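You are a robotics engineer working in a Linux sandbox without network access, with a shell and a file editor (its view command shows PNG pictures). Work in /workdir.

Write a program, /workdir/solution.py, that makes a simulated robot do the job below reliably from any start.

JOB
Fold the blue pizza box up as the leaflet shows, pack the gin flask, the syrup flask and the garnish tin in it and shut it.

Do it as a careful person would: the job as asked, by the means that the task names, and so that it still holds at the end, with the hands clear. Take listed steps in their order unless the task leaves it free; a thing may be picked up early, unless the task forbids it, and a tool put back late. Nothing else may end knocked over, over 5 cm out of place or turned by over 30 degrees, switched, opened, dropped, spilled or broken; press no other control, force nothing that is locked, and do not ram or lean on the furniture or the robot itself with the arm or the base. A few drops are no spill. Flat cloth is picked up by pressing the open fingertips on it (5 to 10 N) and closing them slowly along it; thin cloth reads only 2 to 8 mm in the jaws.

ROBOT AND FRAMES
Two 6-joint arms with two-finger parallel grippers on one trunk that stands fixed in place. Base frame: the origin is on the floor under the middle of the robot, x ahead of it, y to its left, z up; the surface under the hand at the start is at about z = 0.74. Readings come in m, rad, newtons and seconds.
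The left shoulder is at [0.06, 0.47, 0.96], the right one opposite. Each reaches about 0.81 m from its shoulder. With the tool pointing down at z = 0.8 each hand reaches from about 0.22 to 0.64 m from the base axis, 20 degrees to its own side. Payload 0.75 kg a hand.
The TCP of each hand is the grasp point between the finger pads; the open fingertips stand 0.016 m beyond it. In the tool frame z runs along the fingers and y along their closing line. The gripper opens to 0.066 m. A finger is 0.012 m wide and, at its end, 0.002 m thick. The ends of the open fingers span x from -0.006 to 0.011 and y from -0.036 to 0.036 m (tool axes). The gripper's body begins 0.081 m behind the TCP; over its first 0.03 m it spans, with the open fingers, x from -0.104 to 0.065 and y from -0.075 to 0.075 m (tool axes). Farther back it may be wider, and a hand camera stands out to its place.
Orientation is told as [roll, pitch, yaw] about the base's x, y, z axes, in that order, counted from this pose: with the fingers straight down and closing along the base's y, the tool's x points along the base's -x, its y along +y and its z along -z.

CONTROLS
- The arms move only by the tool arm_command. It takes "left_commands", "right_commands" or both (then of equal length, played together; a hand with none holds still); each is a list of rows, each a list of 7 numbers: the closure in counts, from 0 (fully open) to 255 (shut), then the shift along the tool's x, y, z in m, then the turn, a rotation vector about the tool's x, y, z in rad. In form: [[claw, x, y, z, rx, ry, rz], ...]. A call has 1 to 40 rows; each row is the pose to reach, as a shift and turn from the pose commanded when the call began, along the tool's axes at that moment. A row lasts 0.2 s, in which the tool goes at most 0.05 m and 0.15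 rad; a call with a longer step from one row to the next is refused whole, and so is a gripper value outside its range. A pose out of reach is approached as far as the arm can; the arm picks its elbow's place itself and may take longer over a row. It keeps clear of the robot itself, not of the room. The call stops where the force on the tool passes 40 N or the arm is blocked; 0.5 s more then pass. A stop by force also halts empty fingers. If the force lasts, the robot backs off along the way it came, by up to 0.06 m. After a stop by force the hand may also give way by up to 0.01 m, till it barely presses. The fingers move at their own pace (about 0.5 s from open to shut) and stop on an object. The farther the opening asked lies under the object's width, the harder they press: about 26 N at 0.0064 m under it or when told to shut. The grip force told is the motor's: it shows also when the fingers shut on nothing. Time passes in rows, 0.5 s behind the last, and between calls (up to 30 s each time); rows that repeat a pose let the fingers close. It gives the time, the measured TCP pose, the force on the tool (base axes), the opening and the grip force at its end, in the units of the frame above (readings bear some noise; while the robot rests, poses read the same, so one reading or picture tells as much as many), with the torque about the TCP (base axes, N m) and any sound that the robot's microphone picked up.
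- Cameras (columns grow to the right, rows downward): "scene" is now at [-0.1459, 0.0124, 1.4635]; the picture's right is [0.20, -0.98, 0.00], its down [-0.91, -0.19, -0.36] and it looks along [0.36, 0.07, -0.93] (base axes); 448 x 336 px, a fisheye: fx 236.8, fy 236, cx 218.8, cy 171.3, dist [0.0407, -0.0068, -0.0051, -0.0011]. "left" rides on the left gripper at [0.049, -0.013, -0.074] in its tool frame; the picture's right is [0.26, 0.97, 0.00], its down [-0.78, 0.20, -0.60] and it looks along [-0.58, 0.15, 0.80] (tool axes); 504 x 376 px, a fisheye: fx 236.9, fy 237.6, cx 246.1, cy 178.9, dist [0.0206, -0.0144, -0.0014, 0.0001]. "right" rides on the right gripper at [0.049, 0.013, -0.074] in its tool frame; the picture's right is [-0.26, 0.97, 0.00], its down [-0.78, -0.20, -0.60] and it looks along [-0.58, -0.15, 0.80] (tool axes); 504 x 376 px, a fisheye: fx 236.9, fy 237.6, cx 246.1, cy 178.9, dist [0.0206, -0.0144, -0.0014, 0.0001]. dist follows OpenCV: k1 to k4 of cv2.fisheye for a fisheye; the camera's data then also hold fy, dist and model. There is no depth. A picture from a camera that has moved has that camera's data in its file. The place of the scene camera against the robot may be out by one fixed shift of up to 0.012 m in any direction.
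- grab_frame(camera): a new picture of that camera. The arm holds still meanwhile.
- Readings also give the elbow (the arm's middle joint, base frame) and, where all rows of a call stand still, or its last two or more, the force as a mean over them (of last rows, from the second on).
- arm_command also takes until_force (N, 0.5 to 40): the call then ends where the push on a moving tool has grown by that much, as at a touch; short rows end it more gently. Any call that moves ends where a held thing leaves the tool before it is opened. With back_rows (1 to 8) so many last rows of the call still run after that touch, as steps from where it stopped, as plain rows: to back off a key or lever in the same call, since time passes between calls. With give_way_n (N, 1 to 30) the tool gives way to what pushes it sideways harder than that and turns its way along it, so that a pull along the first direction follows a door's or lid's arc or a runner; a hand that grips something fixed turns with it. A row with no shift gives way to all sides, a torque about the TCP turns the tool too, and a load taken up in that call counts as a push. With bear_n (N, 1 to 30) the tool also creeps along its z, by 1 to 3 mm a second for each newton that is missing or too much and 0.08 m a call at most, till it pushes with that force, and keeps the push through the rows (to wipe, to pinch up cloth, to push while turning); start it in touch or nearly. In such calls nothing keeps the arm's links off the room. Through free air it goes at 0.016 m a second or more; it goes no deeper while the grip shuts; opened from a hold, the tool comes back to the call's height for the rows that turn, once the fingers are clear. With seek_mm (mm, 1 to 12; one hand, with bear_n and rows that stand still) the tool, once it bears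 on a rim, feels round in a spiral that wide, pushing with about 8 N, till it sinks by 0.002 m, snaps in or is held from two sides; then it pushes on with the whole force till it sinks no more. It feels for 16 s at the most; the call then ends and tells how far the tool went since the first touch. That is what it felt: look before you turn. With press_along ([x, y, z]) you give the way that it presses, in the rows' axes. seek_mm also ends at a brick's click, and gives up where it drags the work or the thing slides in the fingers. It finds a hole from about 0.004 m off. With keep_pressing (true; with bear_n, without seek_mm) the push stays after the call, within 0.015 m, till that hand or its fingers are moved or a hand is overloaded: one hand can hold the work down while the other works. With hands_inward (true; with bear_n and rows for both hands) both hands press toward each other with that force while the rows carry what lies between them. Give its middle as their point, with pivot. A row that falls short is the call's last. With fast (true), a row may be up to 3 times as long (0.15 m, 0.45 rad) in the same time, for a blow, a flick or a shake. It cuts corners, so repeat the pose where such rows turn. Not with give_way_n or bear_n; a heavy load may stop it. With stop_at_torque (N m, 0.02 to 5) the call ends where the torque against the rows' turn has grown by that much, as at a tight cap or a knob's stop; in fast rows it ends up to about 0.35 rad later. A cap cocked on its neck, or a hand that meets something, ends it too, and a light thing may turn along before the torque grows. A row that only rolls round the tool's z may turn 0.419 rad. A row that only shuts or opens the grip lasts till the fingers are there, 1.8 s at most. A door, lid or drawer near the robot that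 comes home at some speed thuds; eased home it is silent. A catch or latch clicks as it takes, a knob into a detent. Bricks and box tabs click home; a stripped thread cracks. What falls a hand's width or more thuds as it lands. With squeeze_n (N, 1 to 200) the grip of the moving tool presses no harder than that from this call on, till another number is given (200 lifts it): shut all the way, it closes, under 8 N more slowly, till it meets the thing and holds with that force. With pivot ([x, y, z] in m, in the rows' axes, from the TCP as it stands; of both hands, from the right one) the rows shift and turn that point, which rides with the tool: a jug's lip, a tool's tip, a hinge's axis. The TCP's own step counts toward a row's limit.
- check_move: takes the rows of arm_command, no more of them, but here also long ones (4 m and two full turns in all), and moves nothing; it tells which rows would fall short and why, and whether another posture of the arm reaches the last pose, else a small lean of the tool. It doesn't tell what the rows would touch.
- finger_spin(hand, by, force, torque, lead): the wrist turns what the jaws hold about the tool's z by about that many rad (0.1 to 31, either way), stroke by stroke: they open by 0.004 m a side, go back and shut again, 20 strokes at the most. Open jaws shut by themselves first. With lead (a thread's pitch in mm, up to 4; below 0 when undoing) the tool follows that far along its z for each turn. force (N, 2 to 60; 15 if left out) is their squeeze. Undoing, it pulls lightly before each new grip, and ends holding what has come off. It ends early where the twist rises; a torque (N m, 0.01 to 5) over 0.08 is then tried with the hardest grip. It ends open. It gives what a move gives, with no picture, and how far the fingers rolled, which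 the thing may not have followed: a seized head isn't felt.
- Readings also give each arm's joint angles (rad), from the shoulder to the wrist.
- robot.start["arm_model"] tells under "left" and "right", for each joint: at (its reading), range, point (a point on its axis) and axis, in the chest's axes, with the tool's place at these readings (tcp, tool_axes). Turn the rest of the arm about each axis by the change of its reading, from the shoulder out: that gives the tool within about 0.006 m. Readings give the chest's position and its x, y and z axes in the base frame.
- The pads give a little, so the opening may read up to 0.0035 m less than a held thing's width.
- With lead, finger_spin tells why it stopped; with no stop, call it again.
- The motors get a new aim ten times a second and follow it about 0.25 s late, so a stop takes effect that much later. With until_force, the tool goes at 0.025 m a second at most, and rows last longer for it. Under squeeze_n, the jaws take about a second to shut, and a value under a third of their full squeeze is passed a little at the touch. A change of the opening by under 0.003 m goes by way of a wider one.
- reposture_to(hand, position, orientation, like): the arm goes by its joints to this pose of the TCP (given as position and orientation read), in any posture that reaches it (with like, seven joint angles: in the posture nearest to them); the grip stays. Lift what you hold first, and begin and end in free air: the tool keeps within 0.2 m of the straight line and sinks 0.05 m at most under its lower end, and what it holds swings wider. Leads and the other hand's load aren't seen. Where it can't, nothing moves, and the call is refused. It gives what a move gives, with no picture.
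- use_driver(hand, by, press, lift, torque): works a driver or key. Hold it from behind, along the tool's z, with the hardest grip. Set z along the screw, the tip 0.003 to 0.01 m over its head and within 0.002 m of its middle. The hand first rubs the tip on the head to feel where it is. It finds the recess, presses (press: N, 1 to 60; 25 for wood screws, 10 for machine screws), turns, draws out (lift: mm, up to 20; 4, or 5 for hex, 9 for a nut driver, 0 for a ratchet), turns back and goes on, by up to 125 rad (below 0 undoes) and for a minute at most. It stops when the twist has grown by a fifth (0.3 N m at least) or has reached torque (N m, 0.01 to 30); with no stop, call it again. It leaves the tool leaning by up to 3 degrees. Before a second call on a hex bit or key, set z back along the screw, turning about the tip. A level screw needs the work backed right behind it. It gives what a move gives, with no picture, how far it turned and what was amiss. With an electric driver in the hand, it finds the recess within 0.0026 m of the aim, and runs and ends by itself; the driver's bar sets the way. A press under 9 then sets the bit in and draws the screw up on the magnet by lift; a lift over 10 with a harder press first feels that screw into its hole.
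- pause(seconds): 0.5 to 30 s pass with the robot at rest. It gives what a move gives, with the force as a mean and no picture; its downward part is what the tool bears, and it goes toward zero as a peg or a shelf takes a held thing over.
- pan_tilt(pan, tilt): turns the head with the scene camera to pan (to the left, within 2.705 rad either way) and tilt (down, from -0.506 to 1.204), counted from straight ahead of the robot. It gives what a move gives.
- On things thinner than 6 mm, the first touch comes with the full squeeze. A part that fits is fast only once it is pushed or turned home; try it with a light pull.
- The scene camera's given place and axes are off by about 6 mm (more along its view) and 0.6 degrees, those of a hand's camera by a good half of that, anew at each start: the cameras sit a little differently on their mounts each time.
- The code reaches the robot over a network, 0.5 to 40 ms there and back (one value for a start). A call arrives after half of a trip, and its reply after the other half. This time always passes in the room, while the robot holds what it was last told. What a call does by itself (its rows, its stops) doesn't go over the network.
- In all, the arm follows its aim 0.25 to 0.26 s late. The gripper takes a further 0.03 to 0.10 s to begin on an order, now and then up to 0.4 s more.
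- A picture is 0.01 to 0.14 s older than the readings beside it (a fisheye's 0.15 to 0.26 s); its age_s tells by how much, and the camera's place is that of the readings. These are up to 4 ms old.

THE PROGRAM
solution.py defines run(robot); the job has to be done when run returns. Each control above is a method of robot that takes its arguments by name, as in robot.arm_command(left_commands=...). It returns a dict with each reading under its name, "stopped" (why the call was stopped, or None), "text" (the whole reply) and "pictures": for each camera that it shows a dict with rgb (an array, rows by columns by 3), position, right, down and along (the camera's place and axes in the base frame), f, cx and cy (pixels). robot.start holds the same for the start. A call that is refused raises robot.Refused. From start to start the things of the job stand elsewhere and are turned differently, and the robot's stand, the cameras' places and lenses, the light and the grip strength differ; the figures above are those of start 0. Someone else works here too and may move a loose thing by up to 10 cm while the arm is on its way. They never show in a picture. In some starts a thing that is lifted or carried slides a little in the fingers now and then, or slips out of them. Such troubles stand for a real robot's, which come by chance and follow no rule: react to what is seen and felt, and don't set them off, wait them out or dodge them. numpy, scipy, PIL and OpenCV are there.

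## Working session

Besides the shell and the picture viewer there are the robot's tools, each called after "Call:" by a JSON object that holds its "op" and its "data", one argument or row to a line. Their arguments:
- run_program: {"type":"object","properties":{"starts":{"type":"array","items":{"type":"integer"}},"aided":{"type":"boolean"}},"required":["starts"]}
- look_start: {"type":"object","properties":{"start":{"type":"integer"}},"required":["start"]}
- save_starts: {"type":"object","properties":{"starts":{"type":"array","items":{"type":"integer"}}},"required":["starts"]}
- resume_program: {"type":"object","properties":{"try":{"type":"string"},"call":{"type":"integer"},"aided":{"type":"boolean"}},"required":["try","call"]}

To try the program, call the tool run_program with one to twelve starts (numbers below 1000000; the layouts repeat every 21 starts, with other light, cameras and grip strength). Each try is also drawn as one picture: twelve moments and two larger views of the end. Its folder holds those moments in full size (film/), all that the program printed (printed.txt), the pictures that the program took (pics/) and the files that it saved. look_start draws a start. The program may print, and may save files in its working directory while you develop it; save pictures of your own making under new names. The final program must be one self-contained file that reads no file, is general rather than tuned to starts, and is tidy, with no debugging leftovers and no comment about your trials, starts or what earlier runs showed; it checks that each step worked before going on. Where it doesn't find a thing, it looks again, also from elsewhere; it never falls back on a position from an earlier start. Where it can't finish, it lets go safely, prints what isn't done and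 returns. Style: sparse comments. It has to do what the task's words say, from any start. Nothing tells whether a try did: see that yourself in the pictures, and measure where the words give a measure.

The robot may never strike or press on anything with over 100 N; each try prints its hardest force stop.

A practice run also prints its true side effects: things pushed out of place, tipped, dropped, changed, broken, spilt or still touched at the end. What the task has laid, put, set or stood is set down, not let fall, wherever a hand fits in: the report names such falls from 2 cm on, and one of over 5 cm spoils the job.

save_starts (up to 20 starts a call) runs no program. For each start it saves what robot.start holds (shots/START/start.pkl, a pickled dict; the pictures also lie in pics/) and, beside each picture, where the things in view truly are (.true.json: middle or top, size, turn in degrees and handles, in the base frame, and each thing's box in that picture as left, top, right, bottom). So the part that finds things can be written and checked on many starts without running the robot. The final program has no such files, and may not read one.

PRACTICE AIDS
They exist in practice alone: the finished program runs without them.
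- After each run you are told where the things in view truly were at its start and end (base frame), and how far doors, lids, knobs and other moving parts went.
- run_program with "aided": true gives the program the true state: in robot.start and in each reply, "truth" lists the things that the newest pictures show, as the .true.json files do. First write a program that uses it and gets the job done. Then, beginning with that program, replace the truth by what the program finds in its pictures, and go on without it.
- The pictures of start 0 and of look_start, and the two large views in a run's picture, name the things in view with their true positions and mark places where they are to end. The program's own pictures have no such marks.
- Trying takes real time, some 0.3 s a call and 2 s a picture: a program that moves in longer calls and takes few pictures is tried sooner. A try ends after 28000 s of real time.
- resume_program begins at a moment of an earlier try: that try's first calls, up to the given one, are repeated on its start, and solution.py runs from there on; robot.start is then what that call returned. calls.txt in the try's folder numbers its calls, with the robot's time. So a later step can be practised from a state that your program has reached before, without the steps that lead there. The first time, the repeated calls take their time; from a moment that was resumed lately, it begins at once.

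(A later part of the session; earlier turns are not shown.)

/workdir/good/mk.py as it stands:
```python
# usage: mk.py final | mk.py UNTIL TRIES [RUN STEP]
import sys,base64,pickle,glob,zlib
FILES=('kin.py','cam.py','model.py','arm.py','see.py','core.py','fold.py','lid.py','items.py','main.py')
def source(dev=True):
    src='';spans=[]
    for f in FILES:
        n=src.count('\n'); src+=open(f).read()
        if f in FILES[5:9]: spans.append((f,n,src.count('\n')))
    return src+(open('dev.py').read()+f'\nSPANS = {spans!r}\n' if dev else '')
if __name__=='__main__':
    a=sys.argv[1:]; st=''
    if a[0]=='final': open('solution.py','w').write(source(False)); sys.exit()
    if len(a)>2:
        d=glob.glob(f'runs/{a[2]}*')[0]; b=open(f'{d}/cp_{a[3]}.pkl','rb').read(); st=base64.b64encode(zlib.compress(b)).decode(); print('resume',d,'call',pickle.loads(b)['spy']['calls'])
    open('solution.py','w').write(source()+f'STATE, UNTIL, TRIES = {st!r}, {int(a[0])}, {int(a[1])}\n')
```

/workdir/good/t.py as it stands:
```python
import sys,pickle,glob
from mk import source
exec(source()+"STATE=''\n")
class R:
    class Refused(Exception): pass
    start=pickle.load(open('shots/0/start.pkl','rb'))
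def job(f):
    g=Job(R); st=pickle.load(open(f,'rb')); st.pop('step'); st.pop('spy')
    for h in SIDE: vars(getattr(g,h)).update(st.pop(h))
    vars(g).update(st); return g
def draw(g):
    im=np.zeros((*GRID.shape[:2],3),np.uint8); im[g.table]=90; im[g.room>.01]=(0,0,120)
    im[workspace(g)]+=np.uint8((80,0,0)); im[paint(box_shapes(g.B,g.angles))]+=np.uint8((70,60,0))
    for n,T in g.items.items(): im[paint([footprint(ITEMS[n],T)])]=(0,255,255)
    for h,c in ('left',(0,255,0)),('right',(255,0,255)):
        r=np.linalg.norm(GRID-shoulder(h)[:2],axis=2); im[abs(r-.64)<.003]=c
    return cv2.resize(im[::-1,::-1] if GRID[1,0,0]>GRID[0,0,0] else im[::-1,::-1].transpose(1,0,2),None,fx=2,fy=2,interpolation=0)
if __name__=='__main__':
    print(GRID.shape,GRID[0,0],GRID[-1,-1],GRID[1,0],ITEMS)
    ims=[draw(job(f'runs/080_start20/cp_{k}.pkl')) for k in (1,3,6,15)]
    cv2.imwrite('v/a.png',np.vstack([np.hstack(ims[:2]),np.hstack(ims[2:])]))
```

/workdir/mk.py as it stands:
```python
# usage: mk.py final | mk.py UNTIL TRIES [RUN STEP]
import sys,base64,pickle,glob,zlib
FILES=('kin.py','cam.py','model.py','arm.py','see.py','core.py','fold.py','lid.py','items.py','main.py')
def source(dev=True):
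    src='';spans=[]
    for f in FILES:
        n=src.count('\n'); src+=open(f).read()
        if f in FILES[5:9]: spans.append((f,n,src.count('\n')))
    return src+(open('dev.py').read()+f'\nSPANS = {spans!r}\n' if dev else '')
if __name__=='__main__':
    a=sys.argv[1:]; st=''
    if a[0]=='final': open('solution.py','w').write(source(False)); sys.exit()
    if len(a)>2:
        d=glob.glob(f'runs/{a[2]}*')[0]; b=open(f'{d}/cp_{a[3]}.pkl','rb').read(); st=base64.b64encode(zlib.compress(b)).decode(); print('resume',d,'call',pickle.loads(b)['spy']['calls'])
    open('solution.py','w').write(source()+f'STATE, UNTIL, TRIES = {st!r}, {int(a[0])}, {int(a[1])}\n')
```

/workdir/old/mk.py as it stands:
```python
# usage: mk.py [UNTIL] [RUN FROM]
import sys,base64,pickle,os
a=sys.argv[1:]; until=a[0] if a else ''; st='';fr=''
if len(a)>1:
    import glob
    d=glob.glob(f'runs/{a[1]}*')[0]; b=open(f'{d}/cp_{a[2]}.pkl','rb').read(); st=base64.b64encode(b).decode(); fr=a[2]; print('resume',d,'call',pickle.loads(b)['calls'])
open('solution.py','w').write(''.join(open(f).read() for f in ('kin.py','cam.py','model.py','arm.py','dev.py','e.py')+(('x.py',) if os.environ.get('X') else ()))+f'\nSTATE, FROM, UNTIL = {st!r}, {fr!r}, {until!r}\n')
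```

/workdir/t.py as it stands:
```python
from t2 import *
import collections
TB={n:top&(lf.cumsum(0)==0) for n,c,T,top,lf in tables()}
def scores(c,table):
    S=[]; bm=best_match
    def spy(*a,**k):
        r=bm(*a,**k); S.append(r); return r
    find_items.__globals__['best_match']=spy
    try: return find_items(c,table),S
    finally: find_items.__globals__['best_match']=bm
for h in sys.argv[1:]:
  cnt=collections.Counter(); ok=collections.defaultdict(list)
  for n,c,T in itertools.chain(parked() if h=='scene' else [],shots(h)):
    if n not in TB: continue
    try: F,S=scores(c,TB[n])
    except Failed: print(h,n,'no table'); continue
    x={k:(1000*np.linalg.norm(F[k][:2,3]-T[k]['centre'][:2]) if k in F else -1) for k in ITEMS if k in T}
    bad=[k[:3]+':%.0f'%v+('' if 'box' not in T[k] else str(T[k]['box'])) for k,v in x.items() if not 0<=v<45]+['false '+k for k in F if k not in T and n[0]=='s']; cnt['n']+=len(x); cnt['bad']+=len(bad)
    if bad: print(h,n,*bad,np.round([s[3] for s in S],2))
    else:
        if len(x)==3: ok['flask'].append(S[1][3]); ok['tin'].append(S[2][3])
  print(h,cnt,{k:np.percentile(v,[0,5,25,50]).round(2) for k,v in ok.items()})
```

Call:
{"op": "resume_program", "data": {
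  "try": "089_start1010",
  "call": 470,
  "aided": true
}}

```text
start 1010: the program ran to its end; ended at 1071 s after 89 calls; force stops 1, the hardest at 40 N; side effects: none; picture: runs/092_start1010/film.png
truly, at the start (base frame, m): blue pizza box middle [0.329, -0.241, 0.741], turned 172.0 degrees; gin flask middle [0.393, 0.144, 0.751], turned 102.0 degrees; blue pizza box inside top [0.328, -0.243, 0.743], turned 172.0 degrees; syrup flask middle [0.372, 0.036, 0.751], turned 99.0 degrees; garnish tin middle [0.528, 0.018, 0.752], turned -57.0 degrees; blue pizza box left back ear middle [0.427, -0.378, 0.741], turned to 0.0 degrees (shut 90.0, open 0.0); blue pizza box back wall middle [0.311, -0.362, 0.741], turned to -0.0 degrees (shut 90.0, open 0.0); blue pizza box inner wall middle [0.354, -0.063, 0.741], turned to 0.0 degrees (shut 90.0, open 0.0); blue pizza box left side middle [0.445, -0.257, 0.741], turned to 0.0 degrees (shut 90.0, open 0.0); blue pizza box wall top middle [0.35, -0.091, 0.741], turned to -0.0 degrees (shut 90.0, open 0.0); blue pizza box left lid wing middle [0.4, -0.496, 0.741], turned to 0.0 degrees (shut 90.0, open 0.0); blue pizza box front wall middle [0.346, -0.12, 0.741], turned to -0.0 degrees (shut 90.0, open 0.0); blue pizza box lid middle [0.295, -0.478, 0.741], turned to 0.0 degrees (shut 90.0, open 0.0); blue pizza box right front ear middle [0.23, -0.103, 0.741], turned to -0.0 degrees (shut 90.0, open 0.0); blue pizza box right back ear middle [0.196, -0.345, 0.741], turned to 0.0 degrees (shut 90.0, open 0.0); blue pizza box left front ear middle [0.462, -0.136, 0.741], turned to -0.0 degrees (shut 90.0, open 0.0)
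truly, at the end (base frame, m): blue pizza box middle [0.359, -0.032, 0.741], turned 180.0 degrees; blue pizza box inside top [0.359, -0.033, 0.743], turned 180.0 degrees; blue pizza box wall top middle [0.359, 0.062, 0.793], turned to 84.1 degrees (shut 90.0, open 0.0); riser tube middle [0.49, 0.48, 0.831], turned -90.0 degrees; blue pizza box front wall middle [0.36, 0.065, 0.767], turned to 89.5 degrees (shut 90.0, open 0.0); siphon spout middle [0.492, 0.38, 0.778], turned -90.0 degrees; blue pizza box inner wall middle [0.359, 0.058, 0.768], turned to 95.1 degrees (shut 90.0, open 0.0); soda charger middle [0.49, 0.43, 0.778], turned -90.0 degrees; drying block middle [0.49, 0.43, 0.76], turned -90.0 degrees; blue pizza box back wall middle [0.359, -0.128, 0.767], turned to 90.5 degrees (shut 90.0, open 0.0); blue pizza box lid middle [0.359, -0.036, 0.789], turned to 91.6 degrees (shut 90.0, open 0.0)
truly, parts that move: blue pizza box left back ear turns from 90 (shut) to 0 (open) degrees: 0 at the start, -77.3 to 155.3 on the way, 92.2 at the end; blue pizza box back wall turns from 90 (shut) to 0 (open) degrees: -0 at the start, -2.6 to 90.6 on the way, 90.5 at the end; blue pizza box inner wall turns from 90 (shut) to 0 (open) degrees: 0 at the start, 0 to 103.1 on the way, 95.1 at the end; blue pizza box left side turns from 90 (shut) to 0 (open) degrees: 0 at the start, 0 to 160.8 on the way, 90.8 at the end; blue pizza box wall top turns from 90 (shut) to 0 (open) degrees: -0 at the start, -0.2 to 98.5 on the way, 84.1 at the end; blue pizza box left lid wing turns from 90 (shut) to 0 (open) degrees: 0 at the start, 0 to 119.5 on the way, 88.1 at the end; blue pizza box front wall turns from 90 (shut) to 0 (open) degrees: -0 at the start, -4 to 90.6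 on the way, 89.5 at the end; blue pizza box lid turns from 90 (shut) to 0 (open) degrees: 0 at the start, -2.7 to 91.6 on the way, 91.6 at the end
```

```bash
cd /workdir && head -n 45 runs/092_start1010/out.txt | cut -c1-170; tail -n 2 runs/092_start1010/out.txt
```

```text
#443  inner=95 top=84 lid=-1.9 flap=93 box=359,-36,0,0 gin=390,-20,-174,0,14 syr=227,157,-5,0,11 gar=358,-92,-53,0,15
   see #446 watch:101<survey:106 237/241 odd2 local[0 4 0] world[0 4] 1 
   items #447 survey:110 gin[1 2 4] syr[-1 5 5] gar[0 2 0]
-- 14 pack the gin flask: call 447 t 897
-- 15 pack the syrup flask: call 447 t 897
#448 carry:60<pack:264 l[-99 239 68] o66 f0.1
   items #450 spot:39<carry:61 syr[-4 -70 175]
   item syr[3 -58 -178] z0
#451 carry:60<pack:264 l[-95 175 84] o66 f0.1
   items #453 spot:39<carry:61 syr[-7 -7 5]
   item syr[-5 -7 4] z0
#454 coax:193<pack:266 l[-132 172 102] o66 f0.1 back=34
   items #456 spot:39<coax:194 syr[-10 2 5]
   item syr[-9 3 6] z0
#457 coax:199<pack:266 l[-132 173 100] o8 f0.1
#458 coax:200<pack:266 l[-139 184 42] o8 f0.1
#459 coax:201<pack:266 l[-139 184 23] o7 f0.1 F[0 1 32]
#460 coax:202<pack:266 l[-57 213 23] o9 f2.8 F[-17 5 21] syr=308,185,-5,0,11
#461 coax:204<pack:266 l[-56 221 41] o8 f0.1 syr=312,192,-5,0,11
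#462 coax:205<pack:266 l[-53 219 102] o66 f0.0
   items #464 spot:39<coax:206 syr[-8 0 5]
   item syr[-8 1 6] z0
#465 carry:60<pack:261 l[-52 218 89] o66 f0.1
   items #467 spot:39<carry:61 syr[-8 3 5]
   item syr[-6 3 6] z0
#468 carry:66<pack:261 l[-51 221 43] o66 f0.0
#469 carry:66<pack:261 l[-53 220 43] o66 f0.1
#470 carry:67<pack:261 l[-53 220 8] o66 f0.1
#471 carry:68<pack:261 l[-53 221 8] o40 f30.0 syr=307,192,-6,0,11
#472 carry:71<pack:261 l[-52 221 47] o40 f30.3 syr=308,194,-6,0,51
#473 carry:72<pack:261 l[-31 53 76] o39 f30.2 syr=332,1,-165,5,79
#474 carry:72<pack:261 l[-34 34 81] o39 f29.5 syr=325,-18,175,5,83
   see #476 look:89<carry:74 93/98 odd5 local[-3 6 -4] world[-1 6] 2 
#477 set_down:94<carry:78 l[-37 36 38] o39 f29.8 syr=322,-17,178,4,41
#478 set_down:94<carry:78 l[-36 35 38] o39 f30.2
#479 set_down:94<carry:78 l[-34 36 41] o39 f29.7 syr=325,-17,178,5,43
#480 set_down:94<carry:78 l[-37 32 44] o39 f29.5 syr=322,-20,178,4,47
#481 set_down:97<carry:78 l[-39 32 12] o40 f30.1 syr=320,-21,178,4,15
#482 set_down:98<carry:78 l[-40 33 7] o46 f0.1 syr=320,-21,178,0,14
#483 set_down:99<carry:78 l[-38 32 96] o66 f0.1
   items #485 spot:39<carry:82 syr[-4 -3 2] gin[-5 8 4] gar[3 2 0]
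   item syr[-4 0 5] z0
   see #485 spot:43<carry:82 152/157 odd8 local[1 6 0] world[1 7] 3 
-- 16 pack the garnish tin: call 485 t 966
-- 17 tuck the wings in: call 485 t 966
-- DONE t 1071
END e+-=92 back=90 inner=95 s+=91 top=84 w+=88 front=90 lid=92 e-+=90 e--=92 e++=90 s-=91 w-=88 flap=93
```

```bash
cd /workdir && time timeout 560 python3 t.py scene 2>&1 | tail -n 30; python3 mk.py final && cp solution.py good/final_093.py && python3 -m pyflakes solution.py 2>/dev/null; awk 'length>140' solution.py | wc -l; wc -l solution.py
```

```text
scene s11 gar:557[78, 144, 91, 155] [0.65 0.65 0.47]
scene s12 syr:-1[142, 65, 155, 84] [0.61 0.32 0.8 ]
scene s138 syr:-1 [0.64 0.15 0.75]
scene s142 gar:310[121, 109, 135, 122] [0.73 0.69 0.41]
scene Counter({'n': 354, 'bad': 4}) {'flask': array([0.35, 0.5 , 0.59, 0.64]), 'tin': array([0.49, 0.6 , 0.7 , 0.75])}
0
1957 solution.py
real	0m49.279s
user	1m4.398s
sys	0m0.775s
```

Call:
{"op": "run_program", "data": {
  "starts": [2000,2001,2002,2003,2004,2005,2006,2007,2008,2009,2010,2011]
}}

```text
start 2000: the program ran to its end; ended at 1097 s after 568 calls; force stops 1, the hardest at 40 N; side effects: none; picture: runs/093_start2000/film.png
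truly, at the start (base frame, m): blue pizza box middle [0.405, -0.28, 0.741], turned 159.0 degrees; gin flask middle [0.436, 0.019, 0.751], turned 70.0 degrees; blue pizza box inside top [0.405, -0.282, 0.743], turned 159.0 degrees; syrup flask middle [0.577, 0.044, 0.751], turned -108.0 degrees; garnish tin middle [0.573, -0.047, 0.752], turned -20.0 degrees; blue pizza box back wall middle [0.362, -0.395, 0.741], turned to -0.0 degrees (shut 90.0, open 0.0); blue pizza box right front ear middle [0.339, -0.125, 0.741], turned to -0.0 degrees (shut 90.0, open 0.0); blue pizza box right back ear middle [0.253, -0.353, 0.741], turned to 0.0 degrees (shut 90.0, open 0.0); blue pizza box right side middle [0.295, -0.239, 0.741], turned to 0.0 degrees (shut 90.0, open 0.0); blue pizza box inner wall middle [0.468, -0.112, 0.741], turned to 0.0 degrees (shut 90.0, open 0.0); blue pizza box wall top middle [0.458, -0.139, 0.741], turned to -0.0 degrees (shut 90.0, open 0.0); blue pizza box left back ear middle [0.472, -0.435, 0.741], turned to 0.0 degrees (shut 90.0, open 0.0); blue pizza box left side middle [0.515, -0.322, 0.741], turned to 0.0 degrees (shut 90.0, open 0.0); blue pizza box front wall middle [0.448, -0.166, 0.741], turned to -0.0 degrees (shut 90.0, open 0.0); blue pizza box lid middle [0.321, -0.504, 0.741], turned to 0.0 degrees (shut 90.0, open 0.0); blue pizza box right lid wing middle [0.22, -0.47, 0.741], turned to 0.0 degrees (shut 90.0, open 0.0)
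truly, at the end (base frame, m): blue pizza box middle [0.351, -0.023, 0.741], turned -175.0 degrees; blue pizza box inside top [0.351, -0.025, 0.743], turned -175.0 degrees; blue pizza box wall top middle [0.342, 0.07, 0.793], turned to 80.7 degrees (shut 90.0, open 0.0); blue pizza box front wall middle [0.342, 0.073, 0.767], turned to 89.5 degrees (shut 90.0, open 0.0); blue pizza box inner wall middle [0.343, 0.066, 0.768], turned to 98.3 degrees (shut 90.0, open 0.0); siphon spout middle [0.542, 0.33, 0.778], turned -90.0 degrees; blue pizza box lid middle [0.351, -0.028, 0.789], turned to 91.6 degrees (shut 90.0, open 0.0)
truly, parts that move: blue pizza box back wall turns from 90 (shut) to 0 (open) degrees: -0 at the start, -2.6 to 90.6 on the way, 90.5 at the end; blue pizza box right front ear turns from 90 (shut) to 0 (open) degrees: -0 at the start, -76.1 to 145.4 on the way, 89.6 at the end; blue pizza box right back ear turns from 90 (shut) to 0 (open) degrees: 0 at the start, -76 to 154.4 on the way, 91.7 at the end; blue pizza box right side turns from 90 (shut) to 0 (open) degrees: 0 at the start, 0 to 160.3 on the way, 91.1 at the end; blue pizza box inner wall turns from 90 (shut) to 0 (open) degrees: 0 at the start, 0 to 110.4 on the way, 98.3 at the end; blue pizza box wall top turns from 90 (shut) to 0 (open) degrees: -0 at the start, -0.2 to 98.3 on the way, 80.7 at the end; blue pizza box left back ear turns from 90 (shut) to 0 (open) degrees: 0 at the start, -72.2 to 156 on the way, 92.7 at the end; blue pizza box left side turns from 90 (shut) to 0 (open) degrees: 0 at the start, -0.1 to 159.1 on the way, 89.9 at the end
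The box is folded, packed and shut.

start 2001: the program ran to its end; ended at 1127 s after 590 calls; force stops 1, the hardest at 40 N; side effects: none; picture: runs/093_start2001/film.png
truly, at the start (base frame, m): blue pizza box middle [0.345, -0.154, 0.741], turned -151.0 degrees; gin flask middle [0.403, 0.103, 0.751], turned 162.0 degrees; blue pizza box inside top [0.346, -0.155, 0.743], turned -151.0 degrees; syrup flask middle [0.566, -0.017, 0.751], turned -108.0 degrees; garnish tin middle [0.49, 0.144, 0.752], turned -61.0 degrees; blue pizza box front wall middle [0.285, -0.047, 0.741], turned to -0.0 degrees (shut 90.0, open 0.0); blue pizza box left side middle [0.447, -0.096, 0.741], turned to 0.0 degrees (shut 90.0, open 0.0); blue pizza box right side middle [0.243, -0.211, 0.741], turned to 0.0 degrees (shut 90.0, open 0.0); blue pizza box wall top middle [0.271, -0.022, 0.741], turned to -0.0 degrees (shut 90.0, open 0.0); blue pizza box back wall middle [0.405, -0.26, 0.741], turned to -0.0 degrees (shut 90.0, open 0.0); blue pizza box left front ear middle [0.387, 0.01, 0.741], turned to -0.0 degrees (shut 90.0, open 0.0); blue pizza box right front ear middle [0.183, -0.104, 0.741], turned to -0.0 degrees (shut 90.0, open 0.0); blue pizza box inner wall middle [0.257, 0.003, 0.741], turned to 0.0 degrees (shut 90.0, open 0.0); blue pizza box left back ear middle [0.507, -0.202, 0.741], turned to 0.0 degrees (shut 90.0, open 0.0); blue pizza box right back ear middle [0.303, -0.317, 0.741], turned to 0.0 degrees (shut 90.0, open 0.0); blue pizza box lid middle [0.463, -0.362, 0.741], turned to 0.0 degrees (shut 90.0, open 0.0)
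truly, at the end (base frame, m): blue pizza box middle [0.361, -0.041, 0.741], turned -180.0 degrees; blue pizza box inside top [0.361, -0.042, 0.743], turned -180.0 degrees; riser tube middle [0.49, 0.48, 0.831], turned -90.0 degrees; blue pizza box wall top middle [0.361, 0.053, 0.793], turned to 80.8 degrees (shut 90.0, open 0.0); siphon spout middle [0.492, 0.38, 0.778], turned -90.0 degrees; blue pizza box front wall middle [0.361, 0.056, 0.767], turned to 89.5 degrees (shut 90.0, open 0.0); blue pizza box inner wall middle [0.361, 0.049, 0.768], turned to 98.3 degrees (shut 90.0, open 0.0); blue pizza box back wall middle [0.362, -0.137, 0.767], turned to 90.5 degrees (shut 90.0, open 0.0); drying block middle [0.49, 0.43, 0.76], turned -90.0 degrees
truly, parts that move: blue pizza box front wall turns from 90 (shut) to 0 (open) degrees: -0 at the start, -4.6 to 90.9 on the way, 89.5 at the end; blue pizza box left side turns from 90 (shut) to 0 (open) degrees: 0 at the start, 0 to 160.6 on the way, 89.8 at the end; blue pizza box right side turns from 90 (shut) to 0 (open) degrees: 0 at the start, 0 to 155.9 on the way, 90.2 at the end; blue pizza box wall top turns from 90 (shut) to 0 (open) degrees: -0 at the start, -0.2 to 98.5 on the way, 80.8 at the end; blue pizza box back wall turns from 90 (shut) to 0 (open) degrees: -0 at the start, -2.7 to 90.6 on the way, 90.5 at the end; blue pizza box left front ear turns from 90 (shut) to 0 (open) degrees: -0 at the start, -76.9 to 140.1 on the way, 89.6 at the end; blue pizza box right front ear turns from 90 (shut) to 0 (open) degrees: -0 at the start, -62.4 to 144.7 on the way, 89.6 at the end; blue pizza box inner wall turns from 90 (shut) to 0 (open) degrees: 0 at the start, 0 to 109.5 on the way, 98.3 at the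 end
The box is folded, packed and shut.

start 2002: the program ran to its end; ended at 1161 s after 622 calls; force stops 0; side effects: none; picture: runs/093_start2002/film.png
truly, at the start (base frame, m): blue pizza box middle [0.445, -0.097, 0.741], turned -167.0 degrees; gin flask middle [0.304, 0.135, 0.751], turned 140.0 degrees; blue pizza box inside top [0.445, -0.099, 0.743], turned -167.0 degrees; syrup flask middle [0.336, 0.238, 0.751], turned 76.0 degrees; garnish tin middle [0.448, 0.203, 0.752], turned 19.0 degrees; blue pizza box right front ear middle [0.303, -0.005, 0.741], turned to -0.0 degrees (shut 90.0, open 0.0); blue pizza box right side middle [0.331, -0.124, 0.741], turned to 0.0 degrees (shut 90.0, open 0.0); blue pizza box front wall middle [0.417, 0.022, 0.741], turned to -0.0 degrees (shut 90.0, open 0.0); blue pizza box wall top middle [0.411, 0.05, 0.741], turned to -0.0 degrees (shut 90.0, open 0.0); blue pizza box inner wall middle [0.404, 0.077, 0.741], turned to 0.0 degrees (shut 90.0, open 0.0); blue pizza box right back ear middle [0.359, -0.243, 0.741], turned to 0.0 degrees (shut 90.0, open 0.0); siphon spout middle [0.492, 0.48, 0.778], turned -90.0 degrees; blue pizza box back wall middle [0.473, -0.217, 0.741], turned to -0.0 degrees (shut 90.0, open 0.0); blue pizza box left front ear middle [0.531, 0.048, 0.741], turned to -0.0 degrees (shut 90.0, open 0.0); blue pizza box left side middle [0.559, -0.071, 0.741], turned to 0.0 degrees (shut 90.0, open 0.0); riser tube middle [0.49, 0.58, 0.831], turned -90.0 degrees
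truly, at the end (base frame, m): blue pizza box middle [0.362, -0.029, 0.741], turned -177.0 degrees; blue pizza box inside top [0.363, -0.031, 0.743], turned -177.0 degrees; blue pizza box wall top middle [0.358, 0.064, 0.793], turned to 80.9 degrees (shut 90.0, open 0.0); blue pizza box front wall middle [0.358, 0.067, 0.767], turned to 89.5 degrees (shut 90.0, open 0.0); blue pizza box inner wall middle [0.358, 0.06, 0.768], turned to 98.2 degrees (shut 90.0, open 0.0); siphon spout middle [0.492, 0.48, 0.778], turned -90.0 degrees; blue pizza box back wall middle [0.367, -0.126, 0.767], turned to 90.4 degrees (shut 90.0, open 0.0)
truly, parts that move: blue pizza box right front ear turns from 90 (shut) to 0 (open) degrees: -0 at the start, -66 to 144.2 on the way, 89.6 at the end; blue pizza box right side turns from 90 (shut) to 0 (open) degrees: 0 at the start, 0 to 157.2 on the way, 89.7 at the end; blue pizza box front wall turns from 90 (shut) to 0 (open) degrees: -0 at the start, -3.8 to 90.5 on the way, 89.5 at the end; blue pizza box wall top turns from 90 (shut) to 0 (open) degrees: -0 at the start, -0.1 to 98.4 on the way, 80.9 at the end; blue pizza box inner wall turns from 90 (shut) to 0 (open) degrees: 0 at the start, 0 to 109.2 on the way, 98.2 at the end; blue pizza box right back ear turns from 90 (shut) to 0 (open) degrees: 0 at the start, -65.9 to 156.3 on the way, 92.8 at the end; blue pizza box back wall turns from 90 (shut) to 0 (open) degrees: -0 at the start, -2.7 to 90.6 on the way, 90.4 at the end; blue pizza box left front ear turns from 90 (shut) to 0 (open) degrees: -0 at the start, -75.8 to 141.1 on the way, 89.6 at the end
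The box is folded, packed and shut.

start 2003: the program ran to its end; ended at 1065 s after 572 calls; force stops 0; side effects: none; picture: runs/093_start2003/film.png
truly, at the start (base frame, m): blue pizza box middle [0.457, -0.306, 0.741], turned 170.0 degrees; gin flask middle [0.511, -0.029, 0.751], turned 49.0 degrees; blue pizza box inside top [0.457, -0.307, 0.743], turned 170.0 degrees; syrup flask middle [0.479, 0.099, 0.751], turned 2.0 degrees; garnish tin middle [0.308, -0.048, 0.752], turned -178.0 degrees; blue pizza box right side middle [0.342, -0.285, 0.741], turned to 0.0 degrees (shut 90.0, open 0.0); blue pizza box right back ear middle [0.32, -0.404, 0.741], turned to 0.0 degrees (shut 90.0, open 0.0); blue pizza box back wall middle [0.435, -0.426, 0.741], turned to -0.0 degrees (shut 90.0, open 0.0); blue pizza box right front ear middle [0.364, -0.164, 0.741], turned to -0.0 degrees (shut 90.0, open 0.0); blue pizza box inner wall middle [0.489, -0.129, 0.741], turned to 0.0 degrees (shut 90.0, open 0.0); blue pizza box wall top middle [0.484, -0.157, 0.741], turned to -0.0 degrees (shut 90.0, open 0.0); blue pizza box front wall middle [0.479, -0.185, 0.741], turned to -0.0 degrees (shut 90.0, open 0.0); blue pizza box right lid wing middle [0.308, -0.525, 0.741], turned to 0.0 degrees (shut 90.0, open 0.0); blue pizza box left side middle [0.572, -0.327, 0.741], turned to 0.0 degrees (shut 90.0, open 0.0); blue pizza box lid middle [0.414, -0.541, 0.741], turned to 0.0 degrees (shut 90.0, open 0.0); blue pizza box left back ear middle [0.55, -0.446, 0.741], turned to 0.0 degrees (shut 90.0, open 0.0)
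truly, at the end (base frame, m): blue pizza box middle [0.374, -0.029, 0.741], turned 179.0 degrees; blue pizza box inside top [0.374, -0.031, 0.743], turned 179.0 degrees; blue pizza box wall top middle [0.376, 0.064, 0.793], turned to 82.9 degrees (shut 90.0, open 0.0); blue pizza box front wall middle [0.376, 0.067, 0.767], turned to 89.5 degrees (shut 90.0, open 0.0); blue pizza box inner wall middle [0.376, 0.06, 0.768], turned to 96.2 degrees (shut 90.0, open 0.0); siphon spout middle [0.542, 0.33, 0.778], turned -90.0 degrees
truly, parts that move: blue pizza box right side turns from 90 (shut) to 0 (open) degrees: 0 at the start, 0 to 153.9 on the way, 89.2 at the end; blue pizza box right back ear turns from 90 (shut) to 0 (open) degrees: 0 at the start, -55.6 to 155.8 on the way, 92.2 at the end; blue pizza box back wall turns from 90 (shut) to 0 (open) degrees: -0 at the start, -2.7 to 90.5 on the way, 90.5 at the end; blue pizza box right front ear turns from 90 (shut) to 0 (open) degrees: -0 at the start, -55.7 to 142.2 on the way, 89.6 at the end; blue pizza box inner wall turns from 90 (shut) to 0 (open) degrees: 0 at the start, 0 to 108.8 on the way, 96.2 at the end; blue pizza box wall top turns from 90 (shut) to 0 (open) degrees: -0 at the start, -0.2 to 98.3 on the way, 82.9 at the end; blue pizza box front wall turns from 90 (shut) to 0 (open) degrees: -0 at the start, -2.8 to 90.5 on the way, 89.5 at the end; blue pizza box right lid wing turns from 90 (shut) to 0 (open) degrees: 0 at the start, 0 to 112.6 on the way, 87.9 at the end
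Could not lay the blank ready this time: the left hand missed its hold.
The box is folded, packed and shut.

start 2004: the program ran to its end; ended at 1019 s after 540 calls; force stops 0; side effects: none; picture: runs/093_start2004/film.png
truly, at the start (base frame, m): blue pizza box middle [0.389, -0.175, 0.741], turned 158.0 degrees; gin flask middle [0.474, 0.203, 0.751], turned -139.0 degrees; blue pizza box inside top [0.388, -0.177, 0.743], turned 158.0 degrees; syrup flask middle [0.467, 0.075, 0.751], turned 1.0 degrees; garnish tin middle [0.337, 0.147, 0.752], turned 164.0 degrees; blue pizza box back wall middle [0.343, -0.288, 0.741], turned to -0.0 degrees (shut 90.0, open 0.0); blue pizza box right side middle [0.281, -0.131, 0.741], turned to 0.0 degrees (shut 90.0, open 0.0); blue pizza box left side middle [0.498, -0.219, 0.741], turned to 0.0 degrees (shut 90.0, open 0.0); blue pizza box front wall middle [0.435, -0.062, 0.741], turned to -0.0 degrees (shut 90.0, open 0.0); blue pizza box right back ear middle [0.235, -0.244, 0.741], turned to 0.0 degrees (shut 90.0, open 0.0); blue pizza box left back ear middle [0.452, -0.332, 0.741], turned to 0.0 degrees (shut 90.0, open 0.0); blue pizza box right front ear middle [0.327, -0.018, 0.741], turned to -0.0 degrees (shut 90.0, open 0.0); blue pizza box inner wall middle [0.457, -0.009, 0.741], turned to 0.0 degrees (shut 90.0, open 0.0); blue pizza box wall top middle [0.446, -0.035, 0.741], turned to -0.0 degrees (shut 90.0, open 0.0); siphon spout middle [0.492, 0.43, 0.778], turned -90.0 degrees; blue pizza box left front ear middle [0.544, -0.106, 0.741], turned to -0.0 degrees (shut 90.0, open 0.0)
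truly, at the end (base frame, m): blue pizza box middle [0.367, -0.03, 0.741], turned -179.0 degrees; blue pizza box inside top [0.367, -0.032, 0.743], turned -179.0 degrees; blue pizza box wall top middle [0.365, 0.064, 0.793], turned to 81.0 degrees (shut 90.0, open 0.0); blue pizza box front wall middle [0.365, 0.067, 0.767], turned to 89.5 degrees (shut 90.0, open 0.0); blue pizza box inner wall middle [0.365, 0.06, 0.768], turned to 98.1 degrees (shut 90.0, open 0.0); siphon spout middle [0.492, 0.43, 0.778], turned -90.0 degrees; riser tube middle [0.49, 0.53, 0.831], turned -90.0 degrees; soda charger middle [0.49, 0.48, 0.778], turned -90.0 degrees; blue pizza box back wall middle [0.369, -0.126, 0.767], turned to 90.5 degrees (shut 90.0, open 0.0)
truly, parts that move: blue pizza box back wall turns from 90 (shut) to 0 (open) degrees: -0 at the start, -2.7 to 90.6 on the way, 90.5 at the end; blue pizza box right side turns from 90 (shut) to 0 (open) degrees: 0 at the start, 0 to 158.2 on the way, 89.8 at the end; blue pizza box left side turns from 90 (shut) to 0 (open) degrees: 0 at the start, 0 to 160.3 on the way, 89.8 at the end; blue pizza box front wall turns from 90 (shut) to 0 (open) degrees: -0 at the start, -6.6 to 90.5 on the way, 89.5 at the end; blue pizza box right back ear turns from 90 (shut) to 0 (open) degrees: 0 at the start, -69.1 to 155.3 on the way, 92.4 at the end; blue pizza box left back ear turns from 90 (shut) to 0 (open) degrees: 0 at the start, -76 to 156.3 on the way, 93 at the end; blue pizza box right front ear turns from 90 (shut) to 0 (open) degrees: -0 at the start, -69.1 to 147 on the way, 89.6 at the end; blue pizza box inner wall turns from 90 (shut) to 0 (open) degrees: 0 at the start, 0 to 110.6 on the way, 98.1 at the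 end
The box is folded, packed and shut.

start 2005: the program ran to its end; ended at 1002 s after 529 calls; force stops 0; side effects: none; picture: runs/093_start2005/film.png
truly, at the start (base frame, m): blue pizza box middle [0.33, -0.143, 0.741], turned 175.0 degrees; gin flask middle [0.379, 0.106, 0.751], turned 73.0 degrees; blue pizza box inside top [0.329, -0.145, 0.743], turned 175.0 degrees; syrup flask middle [0.369, 0.23, 0.751], turned 65.0 degrees; garnish tin middle [0.486, 0.151, 0.752], turned -104.0 degrees; blue pizza box inner wall middle [0.347, 0.036, 0.741], turned to 0.0 degrees (shut 90.0, open 0.0); blue pizza box front wall middle [0.341, -0.021, 0.741], turned to -0.0 degrees (shut 90.0, open 0.0); blue pizza box left side middle [0.446, -0.154, 0.741], turned to 0.0 degrees (shut 90.0, open 0.0); blue pizza box right side middle [0.213, -0.132, 0.741], turned to 0.0 degrees (shut 90.0, open 0.0); blue pizza box wall top middle [0.344, 0.007, 0.741], turned to -0.0 degrees (shut 90.0, open 0.0); blue pizza box back wall middle [0.318, -0.265, 0.741], turned to -0.0 degrees (shut 90.0, open 0.0); blue pizza box left front ear middle [0.458, -0.032, 0.741], turned to -0.0 degrees (shut 90.0, open 0.0); blue pizza box right front ear middle [0.225, -0.01, 0.741], turned to -0.0 degrees (shut 90.0, open 0.0); blue pizza box left back ear middle [0.434, -0.275, 0.741], turned to 0.0 degrees (shut 90.0, open 0.0); blue pizza box right back ear middle [0.202, -0.253, 0.741], turned to 0.0 degrees (shut 90.0, open 0.0); blue pizza box lid middle [0.307, -0.381, 0.741], turned to 0.0 degrees (shut 90.0, open 0.0)
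truly, at the end (base frame, m): blue pizza box middle [0.354, -0.034, 0.741], turned -178.0 degrees; blue pizza box inside top [0.354, -0.035, 0.743], turned -178.0 degrees; blue pizza box wall top middle [0.351, 0.06, 0.793], turned to 83.4 degrees (shut 90.0, open 0.0); blue pizza box front wall middle [0.35, 0.063, 0.767], turned to 89.5 degrees (shut 90.0, open 0.0); blue pizza box inner wall middle [0.351, 0.056, 0.768], turned to 95.8 degrees (shut 90.0, open 0.0); blue pizza box back wall middle [0.358, -0.13, 0.767], turned to 90.5 degrees (shut 90.0, open 0.0)
truly, parts that move: blue pizza box inner wall turns from 90 (shut) to 0 (open) degrees: 0 at the start, 0 to 108.5 on the way, 95.8 at the end; blue pizza box front wall turns from 90 (shut) to 0 (open) degrees: -0 at the start, -2.1 to 90.6 on the way, 89.5 at the end; blue pizza box left side turns from 90 (shut) to 0 (open) degrees: 0 at the start, 0 to 160.1 on the way, 90.1 at the end; blue pizza box right side turns from 90 (shut) to 0 (open) degrees: 0 at the start, 0 to 158.4 on the way, 90.5 at the end; blue pizza box wall top turns from 90 (shut) to 0 (open) degrees: -0 at the start, -0.1 to 97.7 on the way, 83.4 at the end; blue pizza box back wall turns from 90 (shut) to 0 (open) degrees: -0 at the start, -2.6 to 90.6 on the way, 90.5 at the end; blue pizza box left front ear turns from 90 (shut) to 0 (open) degrees: -0 at the start, -75.4 to 143.9 on the way, 89.6 at the end; blue pizza box right front ear turns from 90 (shut) to 0 (open) degrees: -0 at the start, -69.9 to 143.4 on the way, 89.6 at the end
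Could not lay the blank ready this time: the left hand missed its hold.
The box is folded, packed and shut.

start 2006: the program ran to its end; ended at 1008 s after 523 calls; force stops 0; side effects: none; picture: runs/093_start2006/film.png
truly, at the start (base frame, m): blue pizza box middle [0.444, -0.298, 0.741], turned 177.0 degrees; gin flask middle [0.377, 0.082, 0.751], turned 84.0 degrees; blue pizza box inside top [0.444, -0.3, 0.743], turned 177.0 degrees; syrup flask middle [0.424, -0.012, 0.751], turned -96.0 degrees; garnish tin middle [0.594, 0.079, 0.752], turned 70.0 degrees; blue pizza box right side middle [0.327, -0.292, 0.741], turned to 0.0 degrees (shut 90.0, open 0.0); blue pizza box right front ear middle [0.333, -0.17, 0.741], turned to -0.0 degrees (shut 90.0, open 0.0); blue pizza box right back ear middle [0.321, -0.414, 0.741], turned to 0.0 degrees (shut 90.0, open 0.0); blue pizza box front wall middle [0.45, -0.176, 0.741], turned to -0.0 degrees (shut 90.0, open 0.0); blue pizza box back wall middle [0.438, -0.42, 0.741], turned to -0.0 degrees (shut 90.0, open 0.0); blue pizza box wall top middle [0.452, -0.147, 0.741], turned to -0.0 degrees (shut 90.0, open 0.0); blue pizza box inner wall middle [0.453, -0.119, 0.741], turned to 0.0 degrees (shut 90.0, open 0.0); blue pizza box left side middle [0.561, -0.304, 0.741], turned to 0.0 degrees (shut 90.0, open 0.0); blue pizza box left front ear middle [0.567, -0.182, 0.741], turned to -0.0 degrees (shut 90.0, open 0.0); blue pizza box left back ear middle [0.555, -0.426, 0.741], turned to 0.0 degrees (shut 90.0, open 0.0); blue pizza box right lid wing middle [0.325, -0.535, 0.741], turned to 0.0 degrees (shut 90.0, open 0.0)
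truly, at the end (base frame, m): blue pizza box middle [0.371, -0.032, 0.741], turned -179.0 degrees; blue pizza box inside top [0.371, -0.033, 0.743], turned -179.0 degrees; blue pizza box wall top middle [0.37, 0.062, 0.793], turned to 84.5 degrees (shut 90.0, open 0.0); blue pizza box front wall middle [0.37, 0.065, 0.767], turned to 89.5 degrees (shut 90.0, open 0.0); blue pizza box inner wall middle [0.37, 0.058, 0.768], turned to 94.6 degrees (shut 90.0, open 0.0); blue pizza box back wall middle [0.373, -0.128, 0.767], turned to 90.5 degrees (shut 90.0, open 0.0)
truly, parts that move: blue pizza box right side turns from 90 (shut) to 0 (open) degrees: 0 at the start, 0 to 157.7 on the way, 89.7 at the end; blue pizza box right front ear turns from 90 (shut) to 0 (open) degrees: -0 at the start, -67.8 to 144.6 on the way, 89.6 at the end; blue pizza box right back ear turns from 90 (shut) to 0 (open) degrees: 0 at the start, -67.8 to 155.1 on the way, 92.3 at the end; blue pizza box front wall turns from 90 (shut) to 0 (open) degrees: -0 at the start, -3.5 to 90.5 on the way, 89.5 at the end; blue pizza box back wall turns from 90 (shut) to 0 (open) degrees: -0 at the start, -2.7 to 90.6 on the way, 90.5 at the end; blue pizza box wall top turns from 90 (shut) to 0 (open) degrees: -0 at the start, -0.2 to 98.2 on the way, 84.5 at the end; blue pizza box inner wall turns from 90 (shut) to 0 (open) degrees: 0 at the start, 0 to 99.6 on the way, 94.6 at the end; blue pizza box left side turns from 90 (shut) to 0 (open) degrees: 0 at the start, 0 to 159.7 on the way, 89.7 at the end
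The box is folded, packed and shut.

start 2007: the program ran to its end; ended at 1002 s after 525 calls; force stops 2, the hardest at 40 N; side effects: none; picture: runs/093_start2007/film.png
truly, at the start (base frame, m): blue pizza box middle [0.321, -0.162, 0.741], turned 170.0 degrees; gin flask middle [0.354, 0.23, 0.751], turned 14.0 degrees; blue pizza box inside top [0.32, -0.164, 0.743], turned 170.0 degrees; syrup flask middle [0.596, 0.126, 0.751], turned 80.0 degrees; garnish tin middle [0.452, 0.112, 0.752], turned 22.0 degrees; blue pizza box inner wall middle [0.352, 0.015, 0.741], turned to 0.0 degrees (shut 90.0, open 0.0); blue pizza box wall top middle [0.347, -0.013, 0.741], turned to -0.0 degrees (shut 90.0, open 0.0); blue pizza box front wall middle [0.342, -0.041, 0.741], turned to -0.0 degrees (shut 90.0, open 0.0); blue pizza box right side middle [0.205, -0.142, 0.741], turned to -0.0 degrees (shut 90.0, open 0.0); blue pizza box back wall middle [0.299, -0.282, 0.741], turned to -0.0 degrees (shut 90.0, open 0.0); blue pizza box right front ear middle [0.227, -0.021, 0.741], turned to -0.0 degrees (shut 90.0, open 0.0); blue pizza box left side middle [0.436, -0.182, 0.741], turned to 0.0 degrees (shut 90.0, open 0.0); blue pizza box left front ear middle [0.457, -0.062, 0.741], turned to -0.0 degrees (shut 90.0, open 0.0); blue pizza box right back ear middle [0.184, -0.262, 0.741], turned to 0.0 degrees (shut 90.0, open 0.0); siphon spout middle [0.492, 0.48, 0.778], turned -90.0 degrees; blue pizza box left back ear middle [0.415, -0.302, 0.741], turned to 0.0 degrees (shut 90.0, open 0.0)
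truly, at the end (base frame, m): blue pizza box middle [0.358, -0.021, 0.741], turned -179.0 degrees; blue pizza box inside top [0.358, -0.023, 0.743], turned -179.0 degrees; blue pizza box wall top middle [0.356, 0.072, 0.793], turned to 80.8 degrees (shut 90.0, open 0.0); blue pizza box front wall middle [0.356, 0.075, 0.767], turned to 89.5 degrees (shut 90.0, open 0.0); blue pizza box inner wall middle [0.356, 0.068, 0.768], turned to 98.3 degrees (shut 90.0, open 0.0); siphon spout middle [0.492, 0.48, 0.778], turned -90.0 degrees
truly, parts that move: blue pizza box inner wall turns from 90 (shut) to 0 (open) degrees: 0 at the start, 0 to 110.2 on the way, 98.3 at the end; blue pizza box wall top turns from 90 (shut) to 0 (open) degrees: -0 at the start, -0.2 to 98.6 on the way, 80.8 at the end; blue pizza box front wall turns from 90 (shut) to 0 (open) degrees: -0 at the start, -5.3 to 90.5 on the way, 89.5 at the end; blue pizza box right side turns from 90 (shut) to 0 (open) degrees: -0 at the start, -0 to 158.6 on the way, 89.9 at the end; blue pizza box back wall turns from 90 (shut) to 0 (open) degrees: -0 at the start, -2.6 to 90.6 on the way, 90.5 at the end; blue pizza box right front ear turns from 90 (shut) to 0 (open) degrees: -0 at the start, -70.8 to 145 on the way, 89.6 at the end; blue pizza box left side turns from 90 (shut) to 0 (open) degrees: 0 at the start, 0 to 157.5 on the way, 89.7 at the end; blue pizza box left front ear turns from 90 (shut) to 0 (open) degrees: -0 at the start, -68.1 to 141.5 on the way, 89.6 at the end
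Could not lay the blank ready this time: stopped in row 5 (right hand): the force on the tool passed its limit at 40 N (the readings are from after the stop); the commanded pose is now the measured one.
The box is folded, packed and shut.

start 2008: the program ran to its end; ended at 998 s after 529 calls; force stops 0; side effects: none; picture: runs/093_start2008/film.png
truly, at the start (base frame, m): blue pizza box middle [0.391, -0.181, 0.741], turned 166.0 degrees; gin flask middle [0.504, 0.051, 0.751], turned 31.0 degrees; blue pizza box inside top [0.39, -0.183, 0.743], turned 166.0 degrees; syrup flask middle [0.32, 0.194, 0.751], turned -33.0 degrees; garnish tin middle [0.415, 0.151, 0.752], turned -163.0 degrees; blue pizza box right front ear middle [0.307, -0.034, 0.741], turned to -0.0 degrees (shut 90.0, open 0.0); blue pizza box right side middle [0.277, -0.153, 0.741], turned to 0.0 degrees (shut 90.0, open 0.0); blue pizza box inner wall middle [0.434, -0.007, 0.741], turned to 0.0 degrees (shut 90.0, open 0.0); blue pizza box wall top middle [0.427, -0.034, 0.741], turned to -0.0 degrees (shut 90.0, open 0.0); blue pizza box front wall middle [0.42, -0.063, 0.741], turned to -0.0 degrees (shut 90.0, open 0.0); blue pizza box right back ear middle [0.248, -0.271, 0.741], turned to 0.0 degrees (shut 90.0, open 0.0); blue pizza box back wall middle [0.361, -0.3, 0.741], turned to -0.0 degrees (shut 90.0, open 0.0); blue pizza box left side middle [0.505, -0.21, 0.741], turned to 0.0 degrees (shut 90.0, open 0.0); blue pizza box left front ear middle [0.534, -0.091, 0.741], turned to -0.0 degrees (shut 90.0, open 0.0); blue pizza box left back ear middle [0.475, -0.328, 0.741], turned to 0.0 degrees (shut 90.0, open 0.0); blue pizza box right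 lid wing middle [0.228, -0.391, 0.741], turned to 0.0 degrees (shut 90.0, open 0.0)
truly, at the end (base frame, m): blue pizza box middle [0.362, -0.04, 0.741], turned 180.0 degrees; blue pizza box inside top [0.362, -0.042, 0.743], turned 180.0 degrees; blue pizza box wall top middle [0.362, 0.054, 0.793], turned to 81.1 degrees (shut 90.0, open 0.0); blue pizza box front wall middle [0.362, 0.057, 0.767], turned to 89.5 degrees (shut 90.0, open 0.0); blue pizza box inner wall middle [0.362, 0.05, 0.768], turned to 98.0 degrees (shut 90.0, open 0.0); siphon spout middle [0.492, 0.43, 0.778], turned -90.0 degrees; riser tube middle [0.49, 0.53, 0.831], turned -90.0 degrees; blue pizza box back wall middle [0.362, -0.136, 0.767], turned to 90.5 degrees (shut 90.0, open 0.0); soda charger middle [0.49, 0.48, 0.778], turned -90.0 degrees
truly, parts that move: blue pizza box right front ear turns from 90 (shut) to 0 (open) degrees: -0 at the start, -73 to 143.7 on the way, 89.6 at the end; blue pizza box right side turns from 90 (shut) to 0 (open) degrees: 0 at the start, 0 to 159.4 on the way, 89.8 at the end; blue pizza box inner wall turns from 90 (shut) to 0 (open) degrees: 0 at the start, 0 to 110.3 on the way, 98 at the end; blue pizza box wall top turns from 90 (shut) to 0 (open) degrees: -0 at the start, -0.2 to 98.3 on the way, 81.1 at the end; blue pizza box front wall turns from 90 (shut) to 0 (open) degrees: -0 at the start, -5 to 90.5 on the way, 89.5 at the end; blue pizza box right back ear turns from 90 (shut) to 0 (open) degrees: 0 at the start, -72.9 to 154.7 on the way, 92 at the end; blue pizza box back wall turns from 90 (shut) to 0 (open) degrees: -0 at the start, -2.6 to 90.6 on the way, 90.5 at the end; blue pizza box left side turns from 90 (shut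) to 0 (open) degrees: 0 at the start, 0 to 160.8 on the way, 90.5 at the end
The box is folded, packed and shut.

start 2009: the program ran to its end; ended at 1013 s after 523 calls; force stops 0; side effects: none; picture: runs/093_start2009/film.png
truly, at the start (base frame, m): blue pizza box middle [0.26, -0.151, 0.741], turned -179.0 degrees; gin flask middle [0.426, 0.145, 0.751], turned 151.0 degrees; blue pizza box inside top [0.26, -0.153, 0.743], turned -179.0 degrees; syrup flask middle [0.318, 0.132, 0.751], turned -113.0 degrees; garnish tin middle [0.373, 0.241, 0.752], turned 81.0 degrees; blue pizza box front wall middle [0.258, -0.029, 0.741], turned to -0.0 degrees (shut 90.0, open 0.0); blue pizza box wall top middle [0.257, 0.0, 0.741], turned to -0.0 degrees (shut 90.0, open 0.0); blue pizza box left front ear middle [0.375, -0.027, 0.741], turned to -0.0 degrees (shut 90.0, open 0.0); blue pizza box inner wall middle [0.257, 0.028, 0.741], turned to 0.0 degrees (shut 90.0, open 0.0); blue pizza box left side middle [0.377, -0.149, 0.741], turned to 0.0 degrees (shut 90.0, open 0.0); blue pizza box back wall middle [0.262, -0.274, 0.741], turned to -0.0 degrees (shut 90.0, open 0.0); blue pizza box left back ear middle [0.379, -0.271, 0.741], turned to 0.0 degrees (shut 90.0, open 0.0); siphon spout middle [0.442, 0.43, 0.778], turned -90.0 degrees; riser tube middle [0.44, 0.53, 0.831], turned -90.0 degrees; blue pizza box lid middle [0.264, -0.391, 0.741], turned to 0.0 degrees (shut 90.0, open 0.0); soda charger middle [0.44, 0.48, 0.778], turned -90.0 degrees
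truly, at the end (base frame, m): blue pizza box middle [0.358, -0.035, 0.741], turned -176.0 degrees; blue pizza box inside top [0.358, -0.037, 0.743], turned -176.0 degrees; blue pizza box wall top middle [0.352, 0.058, 0.793], turned to 81.6 degrees (shut 90.0, open 0.0); siphon spout middle [0.442, 0.43, 0.778], turned -90.0 degrees; riser tube middle [0.44, 0.53, 0.831], turned -90.0 degrees; blue pizza box front wall middle [0.352, 0.062, 0.767], turned to 89.5 degrees (shut 90.0, open 0.0); blue pizza box inner wall middle [0.352, 0.055, 0.768], turned to 97.5 degrees (shut 90.0, open 0.0); soda charger middle [0.44, 0.48, 0.778], turned -90.0 degrees; drying block middle [0.44, 0.48, 0.76], turned -90.0 degrees; blue pizza box back wall middle [0.364, -0.131, 0.767], turned to 90.5 degrees (shut 90.0, open 0.0)
truly, parts that move: blue pizza box front wall turns from 90 (shut) to 0 (open) degrees: -0 at the start, -3.6 to 90.5 on the way, 89.5 at the end; blue pizza box wall top turns from 90 (shut) to 0 (open) degrees: -0 at the start, -0.3 to 98 on the way, 81.6 at the end; blue pizza box left front ear turns from 90 (shut) to 0 (open) degrees: -0 at the start, -70.4 to 141.4 on the way, 89.6 at the end; blue pizza box inner wall turns from 90 (shut) to 0 (open) degrees: 0 at the start, 0 to 109.2 on the way, 97.5 at the end; blue pizza box left side turns from 90 (shut) to 0 (open) degrees: 0 at the start, 0 to 158.6 on the way, 90.1 at the end; blue pizza box back wall turns from 90 (shut) to 0 (open) degrees: -0 at the start, -2.6 to 90.6 on the way, 90.5 at the end; blue pizza box left back ear turns from 90 (shut) to 0 (open) degrees: 0 at the start, -70.3 to 155 on the way, 92 at the end; blue pizza box lid turns from 90 (shut) to 0 (open) degrees: 0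 at the start, -6.5 to 91.6 on the way, 91.6 at the end
The box is folded, packed and shut.

start 2010: the program ran to its end; ended at 1060 s after 574 calls; force stops 1, the hardest at 40 N; side effects: none; picture: runs/093_start2010/film.png
truly, at the start (base frame, m): blue pizza box middle [0.363, -0.332, 0.741], turned 174.0 degrees; gin flask middle [0.411, 0.114, 0.751], turned 103.0 degrees; blue pizza box inside top [0.363, -0.334, 0.743], turned 174.0 degrees; syrup flask middle [0.588, -0.061, 0.751], turned -165.0 degrees; garnish tin middle [0.412, -0.07, 0.752], turned -99.0 degrees; blue pizza box left side middle [0.48, -0.345, 0.741], turned to 0.0 degrees (shut 90.0, open 0.0); leaflet middle [0.681, -0.395, 0.873], turned -89.0 degrees; blue pizza box left back ear middle [0.467, -0.466, 0.741], turned to 0.0 degrees (shut 90.0, open 0.0); blue pizza box left front ear middle [0.492, -0.223, 0.741], turned to -0.0 degrees (shut 90.0, open 0.0); blue pizza box back wall middle [0.351, -0.454, 0.741], turned to -0.0 degrees (shut 90.0, open 0.0); blue pizza box front wall middle [0.376, -0.211, 0.741], turned to -0.0 degrees (shut 90.0, open 0.0); blue pizza box wall top middle [0.379, -0.182, 0.741], turned to -0.0 degrees (shut 90.0, open 0.0); blue pizza box inner wall middle [0.382, -0.154, 0.741], turned to 0.0 degrees (shut 90.0, open 0.0); blue pizza box right side middle [0.247, -0.32, 0.741], turned to 0.0 degrees (shut 90.0, open 0.0); blue pizza box left lid wing middle [0.445, -0.585, 0.741], turned to 0.0 degrees (shut 90.0, open 0.0); blue pizza box right front ear middle [0.26, -0.198, 0.741], turned to -0.0 degrees (shut 90.0, open 0.0)
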